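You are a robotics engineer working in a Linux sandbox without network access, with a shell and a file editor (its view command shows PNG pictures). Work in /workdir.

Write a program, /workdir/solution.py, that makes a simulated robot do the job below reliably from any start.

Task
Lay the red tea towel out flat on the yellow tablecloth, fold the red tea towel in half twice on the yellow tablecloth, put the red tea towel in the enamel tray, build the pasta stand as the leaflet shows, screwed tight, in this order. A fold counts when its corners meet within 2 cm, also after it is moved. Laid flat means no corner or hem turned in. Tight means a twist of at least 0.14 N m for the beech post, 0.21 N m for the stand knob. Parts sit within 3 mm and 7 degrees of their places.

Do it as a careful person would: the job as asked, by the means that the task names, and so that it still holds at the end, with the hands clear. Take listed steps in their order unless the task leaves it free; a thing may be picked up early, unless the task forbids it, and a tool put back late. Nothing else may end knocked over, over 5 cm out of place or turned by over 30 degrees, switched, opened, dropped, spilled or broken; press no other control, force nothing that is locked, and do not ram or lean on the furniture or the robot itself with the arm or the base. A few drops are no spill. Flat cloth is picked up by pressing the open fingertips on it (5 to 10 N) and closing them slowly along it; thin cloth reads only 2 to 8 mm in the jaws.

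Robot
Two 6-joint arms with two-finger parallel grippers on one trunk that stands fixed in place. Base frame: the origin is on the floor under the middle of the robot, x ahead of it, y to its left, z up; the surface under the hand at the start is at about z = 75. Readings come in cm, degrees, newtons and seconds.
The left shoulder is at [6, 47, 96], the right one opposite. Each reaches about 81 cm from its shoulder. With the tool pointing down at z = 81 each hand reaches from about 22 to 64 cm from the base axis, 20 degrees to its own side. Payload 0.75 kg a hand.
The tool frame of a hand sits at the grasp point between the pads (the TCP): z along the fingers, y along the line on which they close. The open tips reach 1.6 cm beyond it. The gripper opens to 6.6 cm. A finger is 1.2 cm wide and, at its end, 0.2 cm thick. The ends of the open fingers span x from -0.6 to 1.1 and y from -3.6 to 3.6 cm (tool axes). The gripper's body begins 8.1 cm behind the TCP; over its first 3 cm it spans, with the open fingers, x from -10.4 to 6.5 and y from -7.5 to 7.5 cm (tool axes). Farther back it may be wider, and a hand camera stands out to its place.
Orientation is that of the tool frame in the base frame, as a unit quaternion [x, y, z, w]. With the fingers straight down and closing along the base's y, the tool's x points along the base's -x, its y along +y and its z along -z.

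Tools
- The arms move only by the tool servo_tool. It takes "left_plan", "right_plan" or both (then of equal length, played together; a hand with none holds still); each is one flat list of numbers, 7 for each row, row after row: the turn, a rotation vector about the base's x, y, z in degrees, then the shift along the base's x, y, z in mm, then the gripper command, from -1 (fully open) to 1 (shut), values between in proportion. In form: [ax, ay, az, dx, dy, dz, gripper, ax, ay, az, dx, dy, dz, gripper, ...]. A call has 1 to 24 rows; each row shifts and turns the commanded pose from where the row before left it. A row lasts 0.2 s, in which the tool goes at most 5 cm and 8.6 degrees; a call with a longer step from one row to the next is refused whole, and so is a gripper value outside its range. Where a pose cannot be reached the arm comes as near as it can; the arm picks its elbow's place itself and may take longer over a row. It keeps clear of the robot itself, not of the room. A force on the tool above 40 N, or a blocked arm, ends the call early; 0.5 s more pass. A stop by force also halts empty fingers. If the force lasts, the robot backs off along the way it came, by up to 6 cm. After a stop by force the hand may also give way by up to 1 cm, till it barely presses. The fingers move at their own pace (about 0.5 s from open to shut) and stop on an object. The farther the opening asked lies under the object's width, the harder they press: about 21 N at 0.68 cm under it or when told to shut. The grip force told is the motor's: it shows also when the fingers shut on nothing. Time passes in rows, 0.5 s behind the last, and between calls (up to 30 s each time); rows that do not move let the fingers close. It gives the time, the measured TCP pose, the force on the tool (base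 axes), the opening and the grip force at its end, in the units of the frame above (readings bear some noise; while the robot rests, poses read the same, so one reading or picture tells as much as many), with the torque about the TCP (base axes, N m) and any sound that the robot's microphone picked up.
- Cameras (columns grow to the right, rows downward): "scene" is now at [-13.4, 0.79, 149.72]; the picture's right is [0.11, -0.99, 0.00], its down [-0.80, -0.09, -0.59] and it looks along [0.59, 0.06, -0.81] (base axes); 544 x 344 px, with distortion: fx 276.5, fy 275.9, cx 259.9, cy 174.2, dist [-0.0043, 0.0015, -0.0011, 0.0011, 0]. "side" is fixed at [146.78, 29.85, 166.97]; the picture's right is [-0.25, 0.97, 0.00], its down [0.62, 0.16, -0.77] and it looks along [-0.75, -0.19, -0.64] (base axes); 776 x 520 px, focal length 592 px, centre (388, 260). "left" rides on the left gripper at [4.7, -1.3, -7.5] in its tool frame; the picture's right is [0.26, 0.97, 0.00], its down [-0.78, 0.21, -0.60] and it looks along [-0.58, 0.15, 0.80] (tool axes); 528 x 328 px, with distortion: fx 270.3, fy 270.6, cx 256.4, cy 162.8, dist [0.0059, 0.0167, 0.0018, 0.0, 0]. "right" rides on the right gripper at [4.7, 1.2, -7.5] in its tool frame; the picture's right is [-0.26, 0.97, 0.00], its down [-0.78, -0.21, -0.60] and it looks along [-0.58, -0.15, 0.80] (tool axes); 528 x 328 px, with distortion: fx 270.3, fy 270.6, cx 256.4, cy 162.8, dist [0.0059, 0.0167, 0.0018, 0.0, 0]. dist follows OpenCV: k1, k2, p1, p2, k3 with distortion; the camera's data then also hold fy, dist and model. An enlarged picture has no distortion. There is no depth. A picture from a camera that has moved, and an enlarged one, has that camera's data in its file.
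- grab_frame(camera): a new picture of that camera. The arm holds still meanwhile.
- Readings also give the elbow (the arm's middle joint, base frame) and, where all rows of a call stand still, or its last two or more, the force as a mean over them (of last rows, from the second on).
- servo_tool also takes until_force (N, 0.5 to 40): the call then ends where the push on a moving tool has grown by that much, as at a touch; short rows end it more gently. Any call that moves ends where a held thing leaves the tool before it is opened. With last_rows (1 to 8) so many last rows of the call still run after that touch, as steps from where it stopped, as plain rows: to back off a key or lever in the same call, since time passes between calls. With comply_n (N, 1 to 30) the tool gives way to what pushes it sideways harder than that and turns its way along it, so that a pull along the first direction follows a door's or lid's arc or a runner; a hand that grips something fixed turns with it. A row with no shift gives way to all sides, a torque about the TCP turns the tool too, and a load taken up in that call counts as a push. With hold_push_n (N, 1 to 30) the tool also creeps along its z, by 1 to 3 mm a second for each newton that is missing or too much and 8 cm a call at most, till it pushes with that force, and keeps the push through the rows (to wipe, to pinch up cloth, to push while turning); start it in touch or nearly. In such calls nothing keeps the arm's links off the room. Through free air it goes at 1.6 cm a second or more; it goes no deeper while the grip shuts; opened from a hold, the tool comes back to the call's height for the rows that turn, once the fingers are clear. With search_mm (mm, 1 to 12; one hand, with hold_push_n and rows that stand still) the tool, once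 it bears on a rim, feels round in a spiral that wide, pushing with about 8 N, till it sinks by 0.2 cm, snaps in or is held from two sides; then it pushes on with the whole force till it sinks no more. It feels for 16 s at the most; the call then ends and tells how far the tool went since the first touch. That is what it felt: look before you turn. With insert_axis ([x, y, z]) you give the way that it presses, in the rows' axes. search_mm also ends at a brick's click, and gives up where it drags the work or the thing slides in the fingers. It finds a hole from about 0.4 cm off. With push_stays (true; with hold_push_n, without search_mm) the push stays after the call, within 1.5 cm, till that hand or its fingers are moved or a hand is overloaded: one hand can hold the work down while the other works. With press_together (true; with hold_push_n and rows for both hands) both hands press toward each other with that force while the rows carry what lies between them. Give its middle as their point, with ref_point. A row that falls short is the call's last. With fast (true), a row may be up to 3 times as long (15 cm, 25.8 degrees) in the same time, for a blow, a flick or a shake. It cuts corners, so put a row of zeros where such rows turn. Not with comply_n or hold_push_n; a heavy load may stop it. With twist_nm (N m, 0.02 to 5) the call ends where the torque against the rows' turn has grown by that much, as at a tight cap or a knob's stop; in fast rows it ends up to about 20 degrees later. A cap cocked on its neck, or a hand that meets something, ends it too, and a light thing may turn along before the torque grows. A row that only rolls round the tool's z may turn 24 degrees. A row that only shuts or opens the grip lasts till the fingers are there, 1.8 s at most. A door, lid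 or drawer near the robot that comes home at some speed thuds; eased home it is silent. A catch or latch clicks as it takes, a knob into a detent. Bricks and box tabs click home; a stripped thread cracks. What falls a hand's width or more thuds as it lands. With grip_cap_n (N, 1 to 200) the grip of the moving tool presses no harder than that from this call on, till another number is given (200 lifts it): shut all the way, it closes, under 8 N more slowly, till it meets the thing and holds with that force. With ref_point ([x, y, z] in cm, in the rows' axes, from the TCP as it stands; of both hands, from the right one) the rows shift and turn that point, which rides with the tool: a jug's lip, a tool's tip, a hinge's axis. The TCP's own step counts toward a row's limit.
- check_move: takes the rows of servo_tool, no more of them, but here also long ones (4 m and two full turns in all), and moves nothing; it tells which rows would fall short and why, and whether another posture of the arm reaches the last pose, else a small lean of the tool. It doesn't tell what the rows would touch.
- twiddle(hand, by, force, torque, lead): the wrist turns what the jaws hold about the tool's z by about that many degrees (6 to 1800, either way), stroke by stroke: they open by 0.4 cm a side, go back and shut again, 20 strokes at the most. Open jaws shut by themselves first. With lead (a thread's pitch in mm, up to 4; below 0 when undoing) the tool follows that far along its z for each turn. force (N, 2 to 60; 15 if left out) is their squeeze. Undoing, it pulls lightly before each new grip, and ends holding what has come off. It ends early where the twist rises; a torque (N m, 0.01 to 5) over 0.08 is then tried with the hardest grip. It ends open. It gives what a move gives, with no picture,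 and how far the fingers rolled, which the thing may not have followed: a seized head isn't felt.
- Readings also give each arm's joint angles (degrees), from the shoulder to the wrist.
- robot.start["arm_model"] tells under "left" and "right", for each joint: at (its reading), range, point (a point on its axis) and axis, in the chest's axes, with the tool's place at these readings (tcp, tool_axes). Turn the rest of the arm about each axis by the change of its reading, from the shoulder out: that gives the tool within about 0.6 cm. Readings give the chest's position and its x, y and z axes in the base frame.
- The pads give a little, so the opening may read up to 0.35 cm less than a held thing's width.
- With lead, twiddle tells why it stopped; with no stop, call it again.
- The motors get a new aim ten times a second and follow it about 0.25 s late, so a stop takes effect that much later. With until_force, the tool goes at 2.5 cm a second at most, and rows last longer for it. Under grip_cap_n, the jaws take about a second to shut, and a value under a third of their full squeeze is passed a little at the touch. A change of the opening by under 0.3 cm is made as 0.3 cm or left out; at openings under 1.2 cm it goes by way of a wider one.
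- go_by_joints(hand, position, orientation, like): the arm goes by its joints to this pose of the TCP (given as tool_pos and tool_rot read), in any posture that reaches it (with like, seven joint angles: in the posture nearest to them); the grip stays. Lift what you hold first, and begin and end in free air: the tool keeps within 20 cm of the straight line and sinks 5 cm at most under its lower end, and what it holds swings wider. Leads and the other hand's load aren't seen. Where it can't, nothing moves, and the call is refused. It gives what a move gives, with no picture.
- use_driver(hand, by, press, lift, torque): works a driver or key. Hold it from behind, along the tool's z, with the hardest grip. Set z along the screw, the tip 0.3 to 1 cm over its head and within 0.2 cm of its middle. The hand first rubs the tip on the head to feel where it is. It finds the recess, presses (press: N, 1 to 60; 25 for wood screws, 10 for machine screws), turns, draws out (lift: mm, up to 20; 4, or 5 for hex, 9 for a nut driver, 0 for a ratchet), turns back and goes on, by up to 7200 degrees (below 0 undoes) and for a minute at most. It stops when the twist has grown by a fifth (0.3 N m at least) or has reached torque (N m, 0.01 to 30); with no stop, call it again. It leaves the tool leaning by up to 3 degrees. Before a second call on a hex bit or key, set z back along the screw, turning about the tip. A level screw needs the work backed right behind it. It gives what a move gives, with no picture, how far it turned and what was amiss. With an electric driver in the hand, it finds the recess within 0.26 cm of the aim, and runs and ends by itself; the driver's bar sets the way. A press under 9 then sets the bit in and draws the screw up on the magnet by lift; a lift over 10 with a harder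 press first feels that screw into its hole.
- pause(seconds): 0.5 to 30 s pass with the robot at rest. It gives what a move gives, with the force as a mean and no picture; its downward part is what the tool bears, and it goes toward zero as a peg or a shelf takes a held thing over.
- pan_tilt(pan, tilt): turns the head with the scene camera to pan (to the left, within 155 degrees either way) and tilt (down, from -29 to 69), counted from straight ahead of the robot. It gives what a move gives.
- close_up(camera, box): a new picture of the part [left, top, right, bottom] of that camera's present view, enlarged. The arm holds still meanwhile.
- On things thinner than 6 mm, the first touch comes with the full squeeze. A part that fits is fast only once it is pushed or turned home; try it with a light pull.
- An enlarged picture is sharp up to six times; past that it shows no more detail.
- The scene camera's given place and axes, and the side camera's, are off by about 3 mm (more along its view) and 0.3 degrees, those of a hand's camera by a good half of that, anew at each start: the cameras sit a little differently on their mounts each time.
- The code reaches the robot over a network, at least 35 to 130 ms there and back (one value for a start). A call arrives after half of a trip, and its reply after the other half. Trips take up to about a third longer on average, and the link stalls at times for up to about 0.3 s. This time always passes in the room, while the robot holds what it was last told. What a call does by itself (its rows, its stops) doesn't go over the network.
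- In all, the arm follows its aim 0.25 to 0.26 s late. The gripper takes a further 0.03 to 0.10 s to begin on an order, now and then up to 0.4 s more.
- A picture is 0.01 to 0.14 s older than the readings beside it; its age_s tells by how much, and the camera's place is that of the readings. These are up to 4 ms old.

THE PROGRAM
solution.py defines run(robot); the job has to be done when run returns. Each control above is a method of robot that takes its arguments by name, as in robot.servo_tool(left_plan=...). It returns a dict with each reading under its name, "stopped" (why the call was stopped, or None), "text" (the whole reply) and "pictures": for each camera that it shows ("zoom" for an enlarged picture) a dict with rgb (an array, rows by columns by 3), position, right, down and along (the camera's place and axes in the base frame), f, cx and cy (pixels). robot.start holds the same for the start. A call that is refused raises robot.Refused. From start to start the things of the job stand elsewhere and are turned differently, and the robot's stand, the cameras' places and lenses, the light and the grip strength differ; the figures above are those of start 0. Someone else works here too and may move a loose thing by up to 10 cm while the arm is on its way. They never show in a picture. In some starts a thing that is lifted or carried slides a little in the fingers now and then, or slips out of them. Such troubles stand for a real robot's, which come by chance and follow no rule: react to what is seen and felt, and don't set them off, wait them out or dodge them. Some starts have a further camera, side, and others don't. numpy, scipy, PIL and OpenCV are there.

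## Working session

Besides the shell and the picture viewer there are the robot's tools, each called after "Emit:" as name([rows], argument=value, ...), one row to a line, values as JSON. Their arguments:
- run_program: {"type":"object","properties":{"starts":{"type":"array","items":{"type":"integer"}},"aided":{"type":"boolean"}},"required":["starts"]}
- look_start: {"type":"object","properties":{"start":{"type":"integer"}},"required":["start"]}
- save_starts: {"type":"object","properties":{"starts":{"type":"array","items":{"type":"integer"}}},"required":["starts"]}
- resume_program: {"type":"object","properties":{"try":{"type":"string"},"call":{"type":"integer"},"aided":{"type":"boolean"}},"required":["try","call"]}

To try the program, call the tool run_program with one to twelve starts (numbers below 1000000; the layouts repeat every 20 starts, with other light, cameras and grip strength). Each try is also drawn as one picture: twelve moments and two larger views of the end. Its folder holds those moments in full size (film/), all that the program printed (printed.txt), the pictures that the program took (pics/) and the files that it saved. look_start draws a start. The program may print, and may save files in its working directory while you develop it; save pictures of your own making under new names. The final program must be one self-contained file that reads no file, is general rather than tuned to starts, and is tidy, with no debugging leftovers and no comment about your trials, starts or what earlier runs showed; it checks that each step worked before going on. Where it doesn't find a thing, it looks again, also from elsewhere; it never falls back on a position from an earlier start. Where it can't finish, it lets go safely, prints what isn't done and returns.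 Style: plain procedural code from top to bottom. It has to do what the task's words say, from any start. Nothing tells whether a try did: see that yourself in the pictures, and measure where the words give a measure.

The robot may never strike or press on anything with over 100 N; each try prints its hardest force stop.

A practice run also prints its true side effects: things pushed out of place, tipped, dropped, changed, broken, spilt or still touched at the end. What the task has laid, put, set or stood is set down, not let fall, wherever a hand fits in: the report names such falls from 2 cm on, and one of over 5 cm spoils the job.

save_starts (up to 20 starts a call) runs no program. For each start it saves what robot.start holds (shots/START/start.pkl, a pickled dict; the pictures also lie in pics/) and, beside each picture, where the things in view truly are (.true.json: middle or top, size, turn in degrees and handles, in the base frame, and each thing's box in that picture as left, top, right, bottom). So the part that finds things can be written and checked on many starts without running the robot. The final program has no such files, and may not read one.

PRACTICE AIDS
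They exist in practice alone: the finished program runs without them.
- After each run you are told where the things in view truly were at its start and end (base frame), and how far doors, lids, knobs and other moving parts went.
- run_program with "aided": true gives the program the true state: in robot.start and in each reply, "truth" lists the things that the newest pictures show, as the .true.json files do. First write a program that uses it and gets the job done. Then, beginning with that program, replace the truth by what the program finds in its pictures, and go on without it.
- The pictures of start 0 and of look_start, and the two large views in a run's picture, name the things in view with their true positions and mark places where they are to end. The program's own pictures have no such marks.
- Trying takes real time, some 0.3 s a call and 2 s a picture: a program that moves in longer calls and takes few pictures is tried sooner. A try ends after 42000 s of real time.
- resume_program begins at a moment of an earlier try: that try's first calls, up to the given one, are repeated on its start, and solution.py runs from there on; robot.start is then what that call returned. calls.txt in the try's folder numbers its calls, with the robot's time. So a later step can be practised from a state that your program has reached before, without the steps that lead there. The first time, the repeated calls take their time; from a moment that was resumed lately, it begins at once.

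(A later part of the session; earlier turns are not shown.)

Emit:
run_program(starts=[240,241,242,243,244,245,246,247,248,249,251,258], aided=true)

```text
start 240: the program ran to its end; ended at 1593 s after 1154 calls; force stops 2, the hardest at 49 N; side effects: none; picture: runs/156_start240/film.png
truly, at the start (base frame, cm): red tea towel middle [46.5, 27.3, 76.0], its own corners [[29.7, 34.5, 75.1], [28.4, 21.3, 75.1], [63.8, 21.8, 75.1], [61.5, 36.3, 75.1]], 51% lying open; yellow tablecloth top [58.6, 16.1, 75.0], turned -90.0 degrees; towel tray top [39.6, 48.6, 75.4], turned -75.0 degrees; marble foot middle [50.1, 3.1, 77.6], turned -90.0 degrees; walnut hub middle [34.6, 5.1, 77.0], turned -90.0 degrees; brass washer middle [49.1, -12.9, 76.9], turned -90.0 degrees; drying rod middle [36.1, -2.4, 77.1], turned -90.0 degrees; drying rod middle [36.1, -6.2, 77.1], turned -90.0 degrees; drying rod middle [36.1, -10.0, 77.1], turned -90.0 degrees; drying rod middle [36.1, -13.8, 77.1], turned -90.0 degrees; drying rod middle [36.1, -17.6, 77.1], turned -90.0 degrees; drying rod middle [36.1, -21.4, 77.1], turned -90.0 degrees; drying rod middle [36.1, -25.3, 77.1], turned -90.0 degrees; drying rod middle [36.1, -29.0, 77.1], turned -90.0 degrees; beech post middle [55.6, -17.8, 77.7], turned 0.0 degrees; stand knob middle [49.1, -20.9, 77.4], turned -90.0 degrees
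truly, at the end (base frame, cm): red tea towel middle [39.6, 49.9, 76.3], its own corners [[35.7, 40.5, 76.3], [48.4, 58.9, 75.8], [46.9, 58.9, 76.0], [44.2, 59.5, 76.0]], 29% lying open; yellow tablecloth top [58.6, 16.1, 75.0], turned -90.0 degrees; towel tray top [39.8, 48.5, 75.4], turned -74.0 degrees; marble foot middle [42.7, 19.8, 76.7], turned 76.0 degrees; walnut hub middle [42.7, 19.8, 98.3], turned 151.0 degrees; brass washer middle [42.7, 19.8, 99.6], turned -167.0 degrees; drying rod middle [40.3, 28.0, 98.1], turned -163.0 degrees; drying rod middle [50.9, 22.3, 98.1], turned 108.0 degrees; drying rod middle [44.9, 11.5, 98.1], turned 15.0 degrees; drying rod middle [34.5, 17.5, 98.1], turned -74.0 degrees; drying rod middle [35.3, 24.0, 98.1], turned -119.0 degrees; drying rod middle [38.5, 12.3, 98.1], turned -30.0 degrees; drying rod middle [47.0, 27.2, 98.1], turned 150.0 degrees; drying rod middle [50.1, 15.5, 98.1], turned 60.0 degrees; beech post middle [42.7, 19.8, 89.1], turned -39.0 degrees; stand knob middle [42.7, 19.8, 101.4], turned 56.0 degrees
Trying again: a rod does not go into the hub.
Trying again: an arm was stopped on its way.
Trying again: a rod does not go into the hub.
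The folded towel is in the tray and the pasta stand is built.

start 241: the program ran to its end; ended at 279 s after 162 calls; force stops 0; side effects: none; picture: runs/156_start241/film.png
truly, at the start (base frame, cm): red tea towel middle [44.4, 25.1, 75.9], its own corners [[26.8, 29.2, 75.1], [27.8, 15.8, 75.1], [62.3, 22.8, 75.1], [57.6, 36.5, 75.1]], 52% lying open; yellow tablecloth top [58.6, 16.1, 75.0], turned -90.0 degrees; towel tray top [38.9, 52.2, 75.4], turned -88.0 degrees; marble foot middle [50.1, 3.1, 77.6], turned -90.0 degrees; walnut hub middle [34.6, 5.1, 77.0], turned -90.0 degrees; brass washer middle [49.1, -12.9, 76.9], turned -90.0 degrees; drying rod middle [36.1, -2.4, 77.1], turned -90.0 degrees; drying rod middle [36.1, -6.2, 77.1], turned -90.0 degrees; drying rod middle [36.1, -10.0, 77.1], turned -90.0 degrees; drying rod middle [36.1, -13.8, 77.1], turned -90.0 degrees; drying rod middle [36.1, -17.6, 77.1], turned -90.0 degrees; drying rod middle [36.1, -21.4, 77.1], turned -90.0 degrees; drying rod middle [36.1, -25.2, 77.1], turned -90.0 degrees; drying rod middle [36.1, -29.0, 77.1], turned -90.0 degrees; beech post middle [55.6, -17.8, 77.7], turned 0.0 degrees; stand knob middle [49.1, -20.9, 77.4], turned -90.0 degrees
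truly, at the end (base frame, cm): red tea towel middle [44.4, 27.5, 75.3], its own corners [[26.5, 40.3, 75.6], [37.3, 17.0, 76.5], [61.6, 13.2, 75.1], [62.1, 41.0, 75.1]], 85% lying open; yellow tablecloth top [58.6, 16.1, 75.0], turned -90.0 degrees; towel tray top [39.1, 52.3, 75.4], turned -88.0 degrees; marble foot middle [50.1, 3.1, 77.6], turned -90.0 degrees; walnut hub middle [34.6, 5.1, 77.0], turned -90.0 degrees; brass washer middle [49.1, -12.9, 76.9], turned -90.0 degrees; drying rod middle [36.1, -2.4, 77.1], turned -90.0 degrees; drying rod middle [36.1, -6.2, 77.1], turned -90.0 degrees; drying rod middle [36.1, -10.0, 77.1], turned -90.0 degrees; drying rod middle [36.1, -13.8, 77.1], turned -90.0 degrees; drying rod middle [36.1, -17.6, 77.1], turned -90.0 degrees; drying rod middle [36.1, -21.4, 77.1], turned -90.0 degrees; drying rod middle [36.1, -25.2, 77.1], turned -90.0 degrees; drying rod middle [36.1, -29.0, 77.1], turned -90.0 degrees; beech post middle [55.6, -17.8, 77.7], turned 0.0 degrees; stand knob middle [49.1, -20.9, 77.4], turned -90.0 degrees
Trying again: the towel does not lie flat.
Trying again: a hand did not get hold of the towel.
Trying again: a hand did not get hold of the towel.
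Trying again: an arm was stopped on its way.
Trying again: the tray did not come along.
Gave up laying the towel flat, folding it twice and putting it in the tray, because an arm was stopped on its way.
Gave up building the pasta stand, because there is no room to build where both hands reach.
Not done: laying the towel flat, folding it twice and putting it in the tray; building the pasta stand.

start 242: the program ran to its end; ended at 1436 s after 1008 calls; force stops 0; side effects: none; picture: runs/156_start242/film.png
truly, at the start (base frame, cm): red tea towel middle [39.4, 23.3, 76.2], its own corners [[22.1, 29.7, 75.1], [22.0, 16.5, 75.1], [56.8, 18.7, 75.1], [54.0, 33.0, 75.1]], 48% lying open; yellow tablecloth top [58.6, 16.1, 75.0], turned -90.0 degrees; towel tray top [41.1, 51.1, 75.4], turned -90.0 degrees; marble foot middle [50.1, 3.1, 77.6], turned -90.0 degrees; walnut hub middle [34.6, 5.1, 77.0], turned -90.0 degrees; brass washer middle [49.1, -12.9, 76.9], turned -90.0 degrees; drying rod middle [36.1, -2.4, 77.1], turned -90.0 degrees; drying rod middle [36.1, -6.2, 77.1], turned -90.0 degrees; drying rod middle [36.1, -10.0, 77.1], turned -90.0 degrees; drying rod middle [36.1, -13.8, 77.1], turned -90.0 degrees; drying rod middle [36.1, -17.6, 77.1], turned -90.0 degrees; drying rod middle [36.1, -21.4, 77.1], turned -90.0 degrees; drying rod middle [36.1, -25.2, 77.1], turned -90.0 degrees; drying rod middle [36.1, -29.0, 77.1], turned -90.0 degrees; beech post middle [55.6, -17.8, 77.7], turned 0.0 degrees; stand knob middle [49.1, -20.9, 77.4], turned -90.0 degrees
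truly, at the end (base frame, cm): red tea towel middle [39.9, 52.8, 75.9], its own corners [[48.6, 59.3, 76.0], [50.2, 57.8, 76.3], [49.7, 58.2, 76.1], [47.3, 60.2, 76.0]], 28% lying open; yellow tablecloth top [58.6, 16.1, 75.0], turned -90.0 degrees; towel tray top [40.8, 50.9, 75.4], turned -90.0 degrees; marble foot middle [40.8, 20.0, 76.7], turned 121.0 degrees; walnut hub middle [40.9, 20.0, 98.3], turned 152.0 degrees; brass washer middle [40.9, 20.0, 99.6], turned 115.0 degrees; drying rod middle [38.3, 28.2, 98.1], turned -163.0 degrees; drying rod middle [49.0, 22.6, 98.1], turned 108.0 degrees; drying rod middle [43.4, 11.8, 98.1], turned 18.0 degrees; drying rod middle [32.7, 17.5, 98.1], turned -73.0 degrees; drying rod middle [33.3, 24.0, 98.1], turned -118.0 degrees; drying rod middle [44.8, 27.6, 98.1], turned 153.0 degrees; drying rod middle [48.4, 15.9, 98.1], turned 61.0 degrees; drying rod middle [36.9, 12.4, 98.1], turned -27.0 degrees; beech post middle [40.8, 20.0, 89.1], turned -28.0 degrees; stand knob middle [40.8, 20.0, 101.4], turned 71.0 degrees
Trying again: an arm was stopped on its way.
Trying again: the fingers miss the washer.
The folded towel is in the tray and the pasta stand is built.

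start 243: the program ran to its end; ended at 1588 s after 1140 calls; force stops 0; side effects: none; picture: runs/156_start243/film.png
truly, at the start (base frame, cm): red tea towel middle [46.3, 26.5, 75.9], its own corners [[29.9, 33.9, 75.1], [28.1, 20.8, 75.1], [63.4, 20.1, 75.1], [61.7, 34.9, 75.1]], 51% lying open; yellow tablecloth top [58.6, 16.1, 75.0], turned -90.0 degrees; towel tray top [41.3, 52.3, 75.4], turned -93.0 degrees; marble foot middle [50.1, 3.1, 77.6], turned -90.0 degrees; walnut hub middle [34.6, 5.1, 77.0], turned -90.0 degrees; brass washer middle [49.1, -12.9, 76.9], turned -90.0 degrees; drying rod middle [36.1, -2.4, 77.1], turned -90.0 degrees; drying rod middle [36.1, -6.2, 77.1], turned -90.0 degrees; drying rod middle [36.1, -10.0, 77.1], turned -90.0 degrees; drying rod middle [36.1, -13.8, 77.1], turned -90.0 degrees; drying rod middle [36.1, -17.6, 77.1], turned -90.0 degrees; drying rod middle [36.1, -21.4, 77.1], turned -90.0 degrees; drying rod middle [36.1, -25.2, 77.1], turned -90.0 degrees; drying rod middle [36.1, -29.0, 77.1], turned -90.0 degrees; beech post middle [55.6, -17.8, 77.7], turned 0.0 degrees; stand knob middle [49.1, -20.9, 77.4], turned -90.0 degrees
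truly, at the end (base frame, cm): red tea towel middle [39.8, 55.5, 75.9], its own corners [[49.7, 61.2, 76.6], [48.6, 61.3, 77.0], [49.2, 60.2, 75.6], [47.6, 61.4, 78.8]], 25% lying open; yellow tablecloth top [58.6, 16.1, 75.0], turned -90.0 degrees; towel tray top [41.6, 52.3, 75.4], turned -93.0 degrees; marble foot middle [43.3, 20.5, 76.7], turned 80.0 degrees; walnut hub middle [43.3, 20.5, 98.3], turned 154.0 degrees; brass washer middle [43.3, 20.5, 99.6], turned -167.0 degrees; drying rod middle [40.7, 28.7, 98.1], turned -162.0 degrees; drying rod middle [51.4, 23.3, 98.1], turned 110.0 degrees; drying rod middle [46.1, 12.4, 98.1], turned 20.0 degrees; drying rod middle [35.2, 17.8, 98.1], turned -72.0 degrees; drying rod middle [35.6, 24.3, 98.1], turned -116.0 degrees; drying rod middle [47.1, 28.2, 98.1], turned 154.0 degrees; drying rod middle [50.9, 16.6, 98.1], turned 63.0 degrees; drying rod middle [39.4, 12.9, 98.1], turned -27.0 degrees; beech post middle [43.3, 20.5, 89.1], turned -64.0 degrees; stand knob middle [43.3, 20.5, 101.4], turned 70.0 degrees
Trying again: the foot has slipped.
Trying again: the knob does not go on.
Trying again: a rod does not go into the hub.
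The folded towel is in the tray and the pasta stand is built.

start 244: the program ran to its end; ended at 750 s after 445 calls; force stops 0; side effects: none; picture: runs/156_start244/film.png
truly, at the start (base frame, cm): red tea towel middle [41.8, 24.1, 75.9], its own corners [[25.4, 31.3, 75.1], [23.8, 18.0, 75.1], [59.0, 18.5, 75.1], [56.8, 32.9, 75.1]], 52% lying open; yellow tablecloth top [58.6, 16.1, 75.0], turned -90.0 degrees; towel tray top [40.9, 46.1, 75.4], turned -87.0 degrees; marble foot middle [50.1, 3.1, 77.6], turned -90.0 degrees; walnut hub middle [34.6, 5.1, 77.0], turned -90.0 degrees; brass washer middle [49.1, -12.9, 76.9], turned -90.0 degrees; drying rod middle [36.1, -2.4, 77.1], turned -90.0 degrees; drying rod middle [36.1, -6.2, 77.1], turned -90.0 degrees; drying rod middle [36.1, -10.0, 77.1], turned -90.0 degrees; drying rod middle [36.1, -13.8, 77.1], turned -90.0 degrees; drying rod middle [36.1, -17.6, 77.1], turned -90.0 degrees; drying rod middle [36.1, -21.4, 77.1], turned -90.0 degrees; drying rod middle [36.1, -25.2, 77.1], turned -90.0 degrees; drying rod middle [36.1, -29.0, 77.1], turned -90.0 degrees; beech post middle [55.6, -17.8, 77.7], turned 0.0 degrees; stand knob middle [49.1, -20.9, 77.4], turned -90.0 degrees
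truly, at the end (base frame, cm): red tea towel middle [38.6, 46.4, 77.2], its own corners [[50.0, 50.6, 75.5], [44.4, 40.8, 75.5], [46.5, 39.9, 76.7], [47.7, 53.4, 75.5]], 23% lying open; yellow tablecloth top [58.6, 16.1, 75.0], turned -90.0 degrees; towel tray top [40.5, 46.0, 75.4], turned -87.0 degrees; marble foot middle [50.1, 3.1, 77.6], turned -90.0 degrees; walnut hub middle [34.6, 5.1, 77.0], turned -90.0 degrees; brass washer middle [49.1, -12.9, 76.9], turned -90.0 degrees; drying rod middle [36.1, -2.4, 77.1], turned -90.0 degrees; drying rod middle [36.1, -6.2, 77.1], turned -90.0 degrees; drying rod middle [36.1, -10.0, 77.1], turned -90.0 degrees; drying rod middle [36.1, -13.8, 77.1], turned -90.0 degrees; drying rod middle [36.1, -17.6, 77.1], turned -90.0 degrees; drying rod middle [36.1, -21.4, 77.1], turned -90.0 degrees; drying rod middle [36.1, -25.2, 77.1], turned -90.0 degrees; drying rod middle [36.1, -29.0, 77.1], turned -90.0 degrees; beech post middle [55.6, -17.7, 77.7], turned 0.0 degrees; stand knob middle [49.1, -20.9, 77.4], turned -90.0 degrees
Trying again: the towel does not lie flat.
Gave up building the pasta stand, because there is no room to build where both hands reach.
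Not done: building the pasta stand.

start 245: the program ran to its end; ended at 614 s after 347 calls; force stops 0; side effects: none; picture: runs/156_start245/film.png
truly, at the start (base frame, cm): red tea towel middle [47.1, 25.1, 76.2], its own corners [[30.8, 33.2, 75.1], [29.1, 20.2, 75.1], [63.6, 18.9, 75.1], [62.8, 33.1, 75.1]], 48% lying open; yellow tablecloth top [58.6, 16.1, 75.0], turned -90.0 degrees; towel tray top [40.5, 48.4, 75.4], turned -86.0 degrees; marble foot middle [50.1, 3.1, 77.6], turned -90.0 degrees; walnut hub middle [34.6, 5.1, 77.0], turned -90.0 degrees; brass washer middle [49.1, -12.9, 76.9], turned -90.0 degrees; drying rod middle [36.1, -2.4, 77.1], turned -90.0 degrees; drying rod middle [36.1, -6.2, 77.1], turned -90.0 degrees; drying rod middle [36.1, -10.0, 77.1], turned -90.0 degrees; drying rod middle [36.1, -13.8, 77.1], turned -90.0 degrees; drying rod middle [36.1, -17.6, 77.1], turned -90.0 degrees; drying rod middle [36.1, -21.4, 77.1], turned -90.0 degrees; drying rod middle [36.1, -25.2, 77.1], turned -90.0 degrees; drying rod middle [36.1, -29.0, 77.1], turned -90.0 degrees; beech post middle [55.6, -17.8, 77.7], turned 0.0 degrees; stand knob middle [49.1, -20.9, 77.4], turned -90.0 degrees
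truly, at the end (base frame, cm): red tea towel middle [28.6, 18.1, 75.4], its own corners [[28.4, 28.6, 75.8], [40.7, 24.0, 75.1], [40.9, 23.9, 75.8], [23.2, 29.4, 75.1]], 31% lying open; yellow tablecloth top [58.6, 16.1, 75.0], turned -90.0 degrees; towel tray top [39.8, 48.2, 75.4], turned -87.0 degrees; marble foot middle [50.1, 3.1, 77.6], turned -90.0 degrees; walnut hub middle [34.6, 5.1, 77.0], turned -90.0 degrees; brass washer middle [49.1, -12.9, 76.9], turned -90.0 degrees; drying rod middle [36.1, -2.4, 77.1], turned -90.0 degrees; drying rod middle [36.1, -6.2, 77.1], turned -90.0 degrees; drying rod middle [36.1, -10.0, 77.1], turned -90.0 degrees; drying rod middle [36.1, -13.8, 77.1], turned -90.0 degrees; drying rod middle [36.1, -17.6, 77.1], turned -90.0 degrees; drying rod middle [36.1, -21.4, 77.1], turned -90.0 degrees; drying rod middle [36.1, -25.2, 77.1], turned -90.0 degrees; drying rod middle [36.1, -29.0, 77.1], turned -90.0 degrees; beech post middle [55.6, -17.8, 77.7], turned 0.0 degrees; stand knob middle [49.1, -20.9, 77.4], turned -90.0 degrees
Gave up building the pasta stand, because there is no room to build where both hands reach.
Not done: building the pasta stand.

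start 246: the program ran to its end; ended at 1590 s after 1100 calls; force stops 0; side effects: none; picture: runs/156_start246/film.png
truly, at the start (base frame, cm): red tea towel middle [46.7, 21.2, 75.9], its own corners [[29.3, 26.4, 75.1], [29.5, 13.0, 75.1], [64.4, 17.7, 75.1], [60.4, 31.8, 75.1]], 51% lying open; yellow tablecloth top [58.6, 11.1, 75.0], turned -90.0 degrees; towel tray top [41.5, 43.1, 75.4], turned -89.0 degrees; marble foot middle [50.1, -1.9, 77.6], turned -90.0 degrees; walnut hub middle [34.6, 0.1, 77.0], turned -90.0 degrees; brass washer middle [49.1, -17.9, 76.9], turned -90.0 degrees; drying rod middle [36.1, -7.4, 77.1], turned -90.0 degrees; drying rod middle [36.1, -11.2, 77.1], turned -90.0 degrees; drying rod middle [36.1, -15.0, 77.1], turned -90.0 degrees; drying rod middle [36.1, -18.8, 77.1], turned -90.0 degrees; drying rod middle [36.1, -22.6, 77.1], turned -90.0 degrees; drying rod middle [36.1, -26.4, 77.1], turned -90.0 degrees; drying rod middle [36.1, -30.2, 77.1], turned -90.0 degrees; drying rod middle [36.1, -34.0, 77.1], turned -90.0 degrees; beech post middle [55.6, -22.8, 77.7], turned 0.0 degrees; stand knob middle [49.1, -25.9, 77.4], turned -90.0 degrees
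truly, at the end (base frame, cm): red tea towel middle [41.7, 45.2, 75.8], its own corners [[51.0, 51.1, 76.6], [51.4, 51.3, 75.5], [50.8, 50.9, 75.7], [49.5, 52.5, 76.0]], 27% lying open; yellow tablecloth top [58.6, 11.1, 75.0], turned -90.0 degrees; towel tray top [41.8, 43.5, 75.4], turned -89.0 degrees; marble foot middle [41.8, 20.8, 76.7], turned -51.0 degrees; walnut hub middle [41.8, 20.8, 98.3], turned 151.0 degrees; brass washer middle [41.8, 20.8, 99.6], turned -161.0 degrees; drying rod middle [39.3, 29.1, 98.1], turned -162.0 degrees; drying rod middle [50.0, 23.4, 98.1], turned 108.0 degrees; drying rod middle [44.1, 12.6, 98.1], turned 15.0 degrees; drying rod middle [33.5, 18.6, 98.1], turned -75.0 degrees; drying rod middle [34.4, 25.1, 98.1], turned -120.0 degrees; drying rod middle [45.9, 28.4, 98.1], turned 153.0 degrees; drying rod middle [49.3, 16.6, 98.1], turned 61.0 degrees; drying rod middle [37.7, 13.4, 98.1], turned -29.0 degrees; beech post middle [41.8, 20.8, 89.1], turned 169.0 degrees; stand knob middle [41.8, 20.8, 101.4], turned 73.0 degrees
Trying again: the towel does not lie flat.
Trying again: a rod does not go into the hub.
The folded towel is in the tray and the pasta stand is built.

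start 247: the program ran to its end; ended at 1645 s after 1155 calls; force stops 3, the hardest at 52 N; side effects: none; picture: runs/156_start247/film.png
truly, at the start (base frame, cm): red tea towel middle [41.6, 25.1, 76.1], its own corners [[24.3, 31.3, 75.1], [24.4, 18.0, 75.1], [59.0, 20.9, 75.1], [56.0, 35.0, 75.1]], 49% lying open; yellow tablecloth top [58.6, 16.1, 75.0], turned -90.0 degrees; towel tray top [40.8, 50.9, 75.4], turned -93.0 degrees; marble foot middle [50.1, 3.1, 77.6], turned -90.0 degrees; walnut hub middle [34.6, 5.1, 77.0], turned -90.0 degrees; brass washer middle [49.1, -12.9, 76.9], turned -90.0 degrees; drying rod middle [36.1, -2.4, 77.1], turned -90.0 degrees; drying rod middle [36.1, -6.2, 77.1], turned -90.0 degrees; drying rod middle [36.1, -10.0, 77.1], turned -90.0 degrees; drying rod middle [36.1, -13.8, 77.1], turned -90.0 degrees; drying rod middle [36.1, -17.6, 77.1], turned -90.0 degrees; drying rod middle [36.1, -21.4, 77.1], turned -90.0 degrees; drying rod middle [36.1, -25.2, 77.1], turned -90.0 degrees; drying rod middle [36.1, -29.0, 77.1], turned -90.0 degrees; beech post middle [55.6, -17.8, 77.7], turned 0.0 degrees; stand knob middle [49.1, -20.9, 77.4], turned -90.0 degrees
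truly, at the end (base frame, cm): red tea towel middle [36.0, 52.8, 76.4], its own corners [[45.1, 58.6, 75.9], [45.4, 59.4, 75.5], [44.9, 59.4, 75.7], [43.3, 59.6, 75.8]], 25% lying open; yellow tablecloth top [58.6, 16.1, 75.0], turned -90.0 degrees; towel tray top [41.0, 50.3, 75.4], turned -94.0 degrees; marble foot middle [41.3, 20.8, 76.7], turned 25.0 degrees; walnut hub middle [41.3, 20.8, 98.3], turned 62.0 degrees; brass washer middle [41.3, 20.8, 99.6], turned 110.0 degrees; drying rod middle [49.5, 23.4, 98.1], turned 108.0 degrees; drying rod middle [50.2, 2.7, 76.4], turned -42.0 degrees; drying rod middle [43.7, 12.6, 98.1], turned 16.0 degrees; drying rod middle [33.1, 18.4, 98.1], turned -73.0 degrees; drying rod middle [38.8, 29.1, 98.1], turned -163.0 degrees; drying rod middle [49.3, 8.4, 76.4], turned 130.0 degrees; drying rod middle [45.3, 28.5, 98.1], turned 153.0 degrees; drying rod middle [48.9, 16.9, 98.1], turned 64.0 degrees; beech post middle [41.3, 20.8, 89.1], turned -129.0 degrees; stand knob middle [41.3, 20.8, 101.3], turned -30.0 degrees
Trying again: the fingers miss the washer.
Trying again: an arm was stopped on its way.
Trying again: a rod does not go into the hub.
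Trying again: a rod does not go into the hub.
Trying again: a rod has slipped in the fingers.
Trying again: the fingers miss the rod.
Trying again: a rod does not go into the hub.
Trying again: a rod has slipped in the fingers.
Trying again: a rod lies out of reach.
Trying again: a rod lies out of reach.
Trying again: a rod lies out of reach.
Trying again: a rod lies out of reach.
Gave up building the pasta stand, because a rod lies out of reach.
Not done: building the pasta stand.

start 248: the program ran to its end; ended at 1890 s after 1345 calls; force stops 2, the hardest at 48 N; side effects: none; picture: runs/156_start248/film.png
truly, at the start (base frame, cm): red tea towel middle [41.6, 25.3, 75.9], its own corners [[24.1, 30.5, 75.1], [24.5, 17.0, 75.1], [59.3, 22.1, 75.1], [55.5, 35.9, 75.1]], 52% lying open; yellow tablecloth top [58.6, 16.1, 75.0], turned -90.0 degrees; towel tray top [39.6, 52.8, 75.4], turned -81.0 degrees; marble foot middle [50.1, 3.1, 77.6], turned -90.0 degrees; walnut hub middle [34.6, 5.1, 77.0], turned -90.0 degrees; brass washer middle [49.1, -12.9, 76.9], turned -90.0 degrees; drying rod middle [36.1, -2.4, 77.1], turned -90.0 degrees; drying rod middle [36.1, -6.2, 77.1], turned -90.0 degrees; drying rod middle [36.1, -10.0, 77.1], turned -90.0 degrees; drying rod middle [36.1, -13.8, 77.1], turned -90.0 degrees; drying rod middle [36.1, -17.6, 77.1], turned -90.0 degrees; drying rod middle [36.1, -21.4, 77.1], turned -90.0 degrees; drying rod middle [36.1, -25.2, 77.1], turned -90.0 degrees; drying rod middle [36.1, -29.0, 77.1], turned -90.0 degrees; beech post middle [55.6, -17.8, 77.7], turned 0.0 degrees; stand knob middle [49.1, -20.9, 77.4], turned -90.0 degrees
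truly, at the end (base frame, cm): red tea towel middle [40.3, 55.8, 75.9], its own corners [[49.3, 63.2, 75.8], [48.5, 63.2, 75.5], [48.8, 62.1, 75.7], [46.6, 63.6, 77.4]], 28% lying open; yellow tablecloth top [58.6, 16.1, 75.0], turned -90.0 degrees; towel tray top [40.7, 53.2, 75.4], turned -81.0 degrees; marble foot middle [41.9, 20.0, 76.7], turned 45.0 degrees; walnut hub middle [41.9, 20.0, 98.3], turned 153.0 degrees; brass washer middle [41.9, 20.0, 99.6], turned -170.0 degrees; drying rod middle [39.0, 28.1, 98.1], turned -160.0 degrees; drying rod middle [50.1, 22.5, 98.1], turned 107.0 degrees; drying rod middle [44.6, 11.8, 98.1], turned 18.0 degrees; drying rod middle [33.8, 17.3, 98.1], turned -71.0 degrees; drying rod middle [34.1, 23.7, 98.1], turned -115.0 degrees; drying rod middle [45.9, 27.6, 98.1], turned 153.0 degrees; drying rod middle [49.5, 16.0, 98.1], turned 62.0 degrees; drying rod middle [38.0, 12.4, 98.1], turned -26.0 degrees; beech post middle [41.9, 20.0, 89.1], turned -42.0 degrees; stand knob middle [41.9, 20.0, 101.4], turned 35.0 degrees
Trying again: the tray did not come along.
Trying again: the towel does not lie flat.
Trying again: the towel does not lie flat.
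Trying again: a rod does not go into the hub.
Trying again: a rod does not go into the hub.
The folded towel is in the tray and the pasta stand is built.

start 249: the program ran to its end; ended at 1765 s after 1310 calls; force stops 2, the hardest at 47 N; side effects: none; picture: runs/156_start249/film.png
truly, at the start (base frame, cm): red tea towel middle [40.1, 26.7, 76.1], its own corners [[22.6, 31.7, 75.1], [23.0, 18.9, 75.1], [57.8, 23.0, 75.1], [54.2, 37.1, 75.1]], 49% lying open; yellow tablecloth top [58.6, 16.1, 75.0], turned -90.0 degrees; towel tray top [38.7, 49.9, 75.4], turned -98.0 degrees; marble foot middle [50.1, 3.1, 77.6], turned -90.0 degrees; walnut hub middle [34.6, 5.1, 77.0], turned -90.0 degrees; brass washer middle [49.1, -12.9, 76.9], turned -90.0 degrees; drying rod middle [36.1, -2.4, 77.1], turned -90.0 degrees; drying rod middle [36.1, -6.2, 77.1], turned -90.0 degrees; drying rod middle [36.1, -10.0, 77.1], turned -90.0 degrees; drying rod middle [36.1, -13.8, 77.1], turned -90.0 degrees; drying rod middle [36.1, -17.6, 77.1], turned -90.0 degrees; drying rod middle [36.1, -21.4, 77.1], turned -90.0 degrees; drying rod middle [36.1, -25.2, 77.1], turned -90.0 degrees; drying rod middle [36.1, -29.0, 77.1], turned -90.0 degrees; beech post middle [55.6, -17.8, 77.7], turned 0.0 degrees; stand knob middle [49.1, -20.9, 77.4], turned -90.0 degrees
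truly, at the end (base frame, cm): red tea towel middle [39.0, 52.1, 75.8], its own corners [[49.2, 56.4, 76.5], [49.2, 57.0, 76.0], [48.8, 56.9, 76.0], [48.6, 57.6, 76.1]], 27% lying open; yellow tablecloth top [58.6, 16.1, 75.0], turned -90.0 degrees; towel tray top [40.1, 49.5, 75.4], turned -98.0 degrees; marble foot middle [41.6, 19.8, 76.7], turned -6.0 degrees; walnut hub middle [41.6, 19.8, 98.3], turned 154.0 degrees; brass washer middle [41.6, 19.8, 99.6], turned -161.0 degrees; drying rod middle [38.8, 27.9, 98.1], turned -160.0 degrees; drying rod middle [49.7, 22.5, 98.1], turned 109.0 degrees; drying rod middle [37.9, 12.1, 98.1], turned -25.0 degrees; drying rod middle [44.5, 11.7, 98.1], turned 20.0 degrees; drying rod middle [33.4, 17.2, 98.1], turned -72.0 degrees; drying rod middle [34.0, 23.7, 98.1], turned -117.0 degrees; drying rod middle [45.4, 27.4, 98.1], turned 154.0 degrees; drying rod middle [49.2, 15.9, 98.1], turned 63.0 degrees; beech post middle [41.6, 19.8, 89.1], turned -179.0 degrees; stand knob middle [41.6, 19.8, 101.4], turned 65.0 degrees
Trying again: the towel does not lie flat.
Trying again: the foot has slipped.
Trying again: the fingers miss the washer.
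Trying again: a rod does not go into the hub.
Trying again: a rod does not go into the hub.
Trying again: a rod does not go into the hub.
Trying again: a rod does not go into the hub.
The folded towel is in the tray and the pasta stand is built.

start 251: the program ran to its end; ended at 1612 s after 1163 calls; force stops 1, the hardest at 49 N; side effects: none; picture: runs/156_start251/film.png
truly, at the start (base frame, cm): red tea towel middle [43.0, 24.6, 76.1], its own corners [[25.3, 29.0, 75.1], [26.4, 16.0, 75.1], [60.8, 22.0, 75.1], [56.5, 35.7, 75.1]], 48% lying open; yellow tablecloth top [58.6, 16.1, 75.0], turned -90.0 degrees; towel tray top [41.4, 50.8, 75.4], turned -88.0 degrees; marble foot middle [50.1, 3.1, 77.6], turned -90.0 degrees; walnut hub middle [32.1, 5.6, 77.0], turned 169.0 degrees; brass washer middle [49.1, -12.9, 76.9], turned -90.0 degrees; drying rod middle [36.1, -2.4, 77.1], turned -90.0 degrees; drying rod middle [36.1, -6.2, 77.1], turned -90.0 degrees; drying rod middle [36.1, -10.0, 77.1], turned -90.0 degrees; drying rod middle [36.1, -13.8, 77.1], turned -90.0 degrees; drying rod middle [36.1, -17.6, 77.1], turned -90.0 degrees; drying rod middle [36.1, -21.4, 77.1], turned -90.0 degrees; drying rod middle [36.1, -25.2, 77.1], turned -90.0 degrees; drying rod middle [36.1, -29.0, 77.1], turned -90.0 degrees; beech post middle [55.6, -17.8, 77.7], turned 0.0 degrees; stand knob middle [49.1, -20.9, 77.4], turned -90.0 degrees
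truly, at the end (base frame, cm): red tea towel middle [41.4, 53.0, 75.8], its own corners [[51.0, 59.7, 76.6], [50.4, 59.6, 75.5], [50.3, 59.1, 75.7], [49.0, 59.9, 75.8]], 27% lying open; yellow tablecloth top [58.6, 16.1, 75.0], turned -90.0 degrees; towel tray top [42.8, 50.3, 75.4], turned -88.0 degrees; marble foot middle [41.6, 20.3, 76.7], turned 101.0 degrees; walnut hub middle [41.6, 20.4, 98.3], turned 61.0 degrees; brass washer middle [41.6, 20.4, 99.6], turned -169.0 degrees; drying rod middle [39.1, 28.7, 98.1], turned -163.0 degrees; drying rod middle [49.8, 22.6, 98.1], turned 105.0 degrees; drying rod middle [44.0, 12.2, 98.1], turned 17.0 degrees; drying rod middle [33.4, 17.9, 98.1], turned -72.0 degrees; drying rod middle [34.0, 24.5, 98.1], turned -118.0 degrees; drying rod middle [45.7, 27.9, 98.1], turned 151.0 degrees; drying rod middle [49.1, 16.3, 98.1], turned 62.0 degrees; drying rod middle [37.4, 12.8, 98.1], turned -28.0 degrees; beech post middle [41.6, 20.3, 89.1], turned -34.0 degrees; stand knob middle [41.6, 20.3, 101.4], turned 54.0 degrees
Trying again: the towel does not lie flat.
Trying again: a rod does not go into the hub.
Trying again: a rod does not go into the hub.
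The folded towel is in the tray and the pasta stand is built.

start 258: the program ran to its end; ended at 1802 s after 1189 calls; force stops 11, the hardest at 54 N; side effects: none; picture: runs/156_start258/film.png
truly, at the start (base frame, cm): red tea towel middle [46.9, 29.4, 75.9], its own corners [[29.9, 34.6, 75.1], [29.6, 21.4, 75.1], [64.5, 25.8, 75.1], [61.0, 39.7, 75.1]], 52% lying open; yellow tablecloth top [58.6, 21.1, 75.0], turned -90.0 degrees; towel tray top [41.8, 56.5, 75.4], turned -95.0 degrees; marble foot middle [50.1, 8.1, 77.6], turned -90.0 degrees; walnut hub middle [34.6, 10.1, 77.0], turned -90.0 degrees; brass washer middle [49.1, -7.9, 76.9], turned -90.0 degrees; drying rod middle [36.1, 2.6, 77.1], turned -90.0 degrees; drying rod middle [36.1, -1.2, 77.1], turned -90.0 degrees; drying rod middle [36.1, -5.0, 77.1], turned -90.0 degrees; drying rod middle [36.1, -8.8, 77.1], turned -90.0 degrees; drying rod middle [36.1, -12.6, 77.1], turned -90.0 degrees; drying rod middle [36.1, -16.4, 77.1], turned -90.0 degrees; drying rod middle [36.1, -20.2, 77.1], turned -90.0 degrees; drying rod middle [36.1, -24.0, 77.1], turned -90.0 degrees; beech post middle [55.6, -12.8, 77.7], turned 0.0 degrees; stand knob middle [49.1, -15.9, 77.4], turned -90.0 degrees
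truly, at the end (base frame, cm): red tea towel middle [27.0, 20.6, 76.5], its own corners [[24.0, 28.1, 76.1], [22.9, 24.2, 75.1], [22.0, 26.1, 74.9], [21.6, 27.0, 74.9]], 16% lying open; yellow tablecloth top [58.6, 21.1, 75.0], turned -90.0 degrees; towel tray top [41.6, 55.6, 75.4], turned -94.0 degrees; marble foot middle [44.3, 20.1, 76.7], turned 57.0 degrees; walnut hub middle [44.3, 20.1, 98.3], turned 98.0 degrees; brass washer middle [44.3, 20.1, 99.6], turned 77.0 degrees; drying rod middle [49.4, 27.0, 98.1], turned 144.0 degrees; drying rod middle [51.2, 15.0, 98.1], turned 54.0 degrees; drying rod middle [49.7, 3.6, 76.4], turned -41.0 degrees; drying rod middle [36.2, -13.1, 77.1], turned -89.0 degrees; drying rod middle [36.3, -16.9, 77.1], turned -88.0 degrees; drying rod middle [36.4, -20.7, 77.1], turned -88.0 degrees; drying rod middle [36.5, -24.5, 77.1], turned -88.0 degrees; drying rod middle [36.6, -28.3, 77.1], turned -88.0 degrees; beech post middle [44.3, 20.1, 89.1], turned -95.0 degrees; stand knob middle [44.3, 20.1, 101.4], turned 13.0 degrees
Trying again: the towel does not lie flat.
Trying again: the towel does not lie flat.
Trying again: the left arm does not reach [47.0, 68.0, 79.0].
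Trying again: the towel's corners do not stand out over the table's side.
Trying again: an arm was stopped on its way.
Trying again: the fingers miss the washer.
Trying again: a rod does not go into the hub.
Trying again: a rod has slipped in the fingers.
Trying again: a rod lies out of reach.
Trying again: a rod lies out of reach.
Trying again: a rod lies out of reach.
Trying again: a rod lies out of reach.
Gave up building the pasta stand, because a rod lies out of reach.
Not done: building the pasta stand.
```

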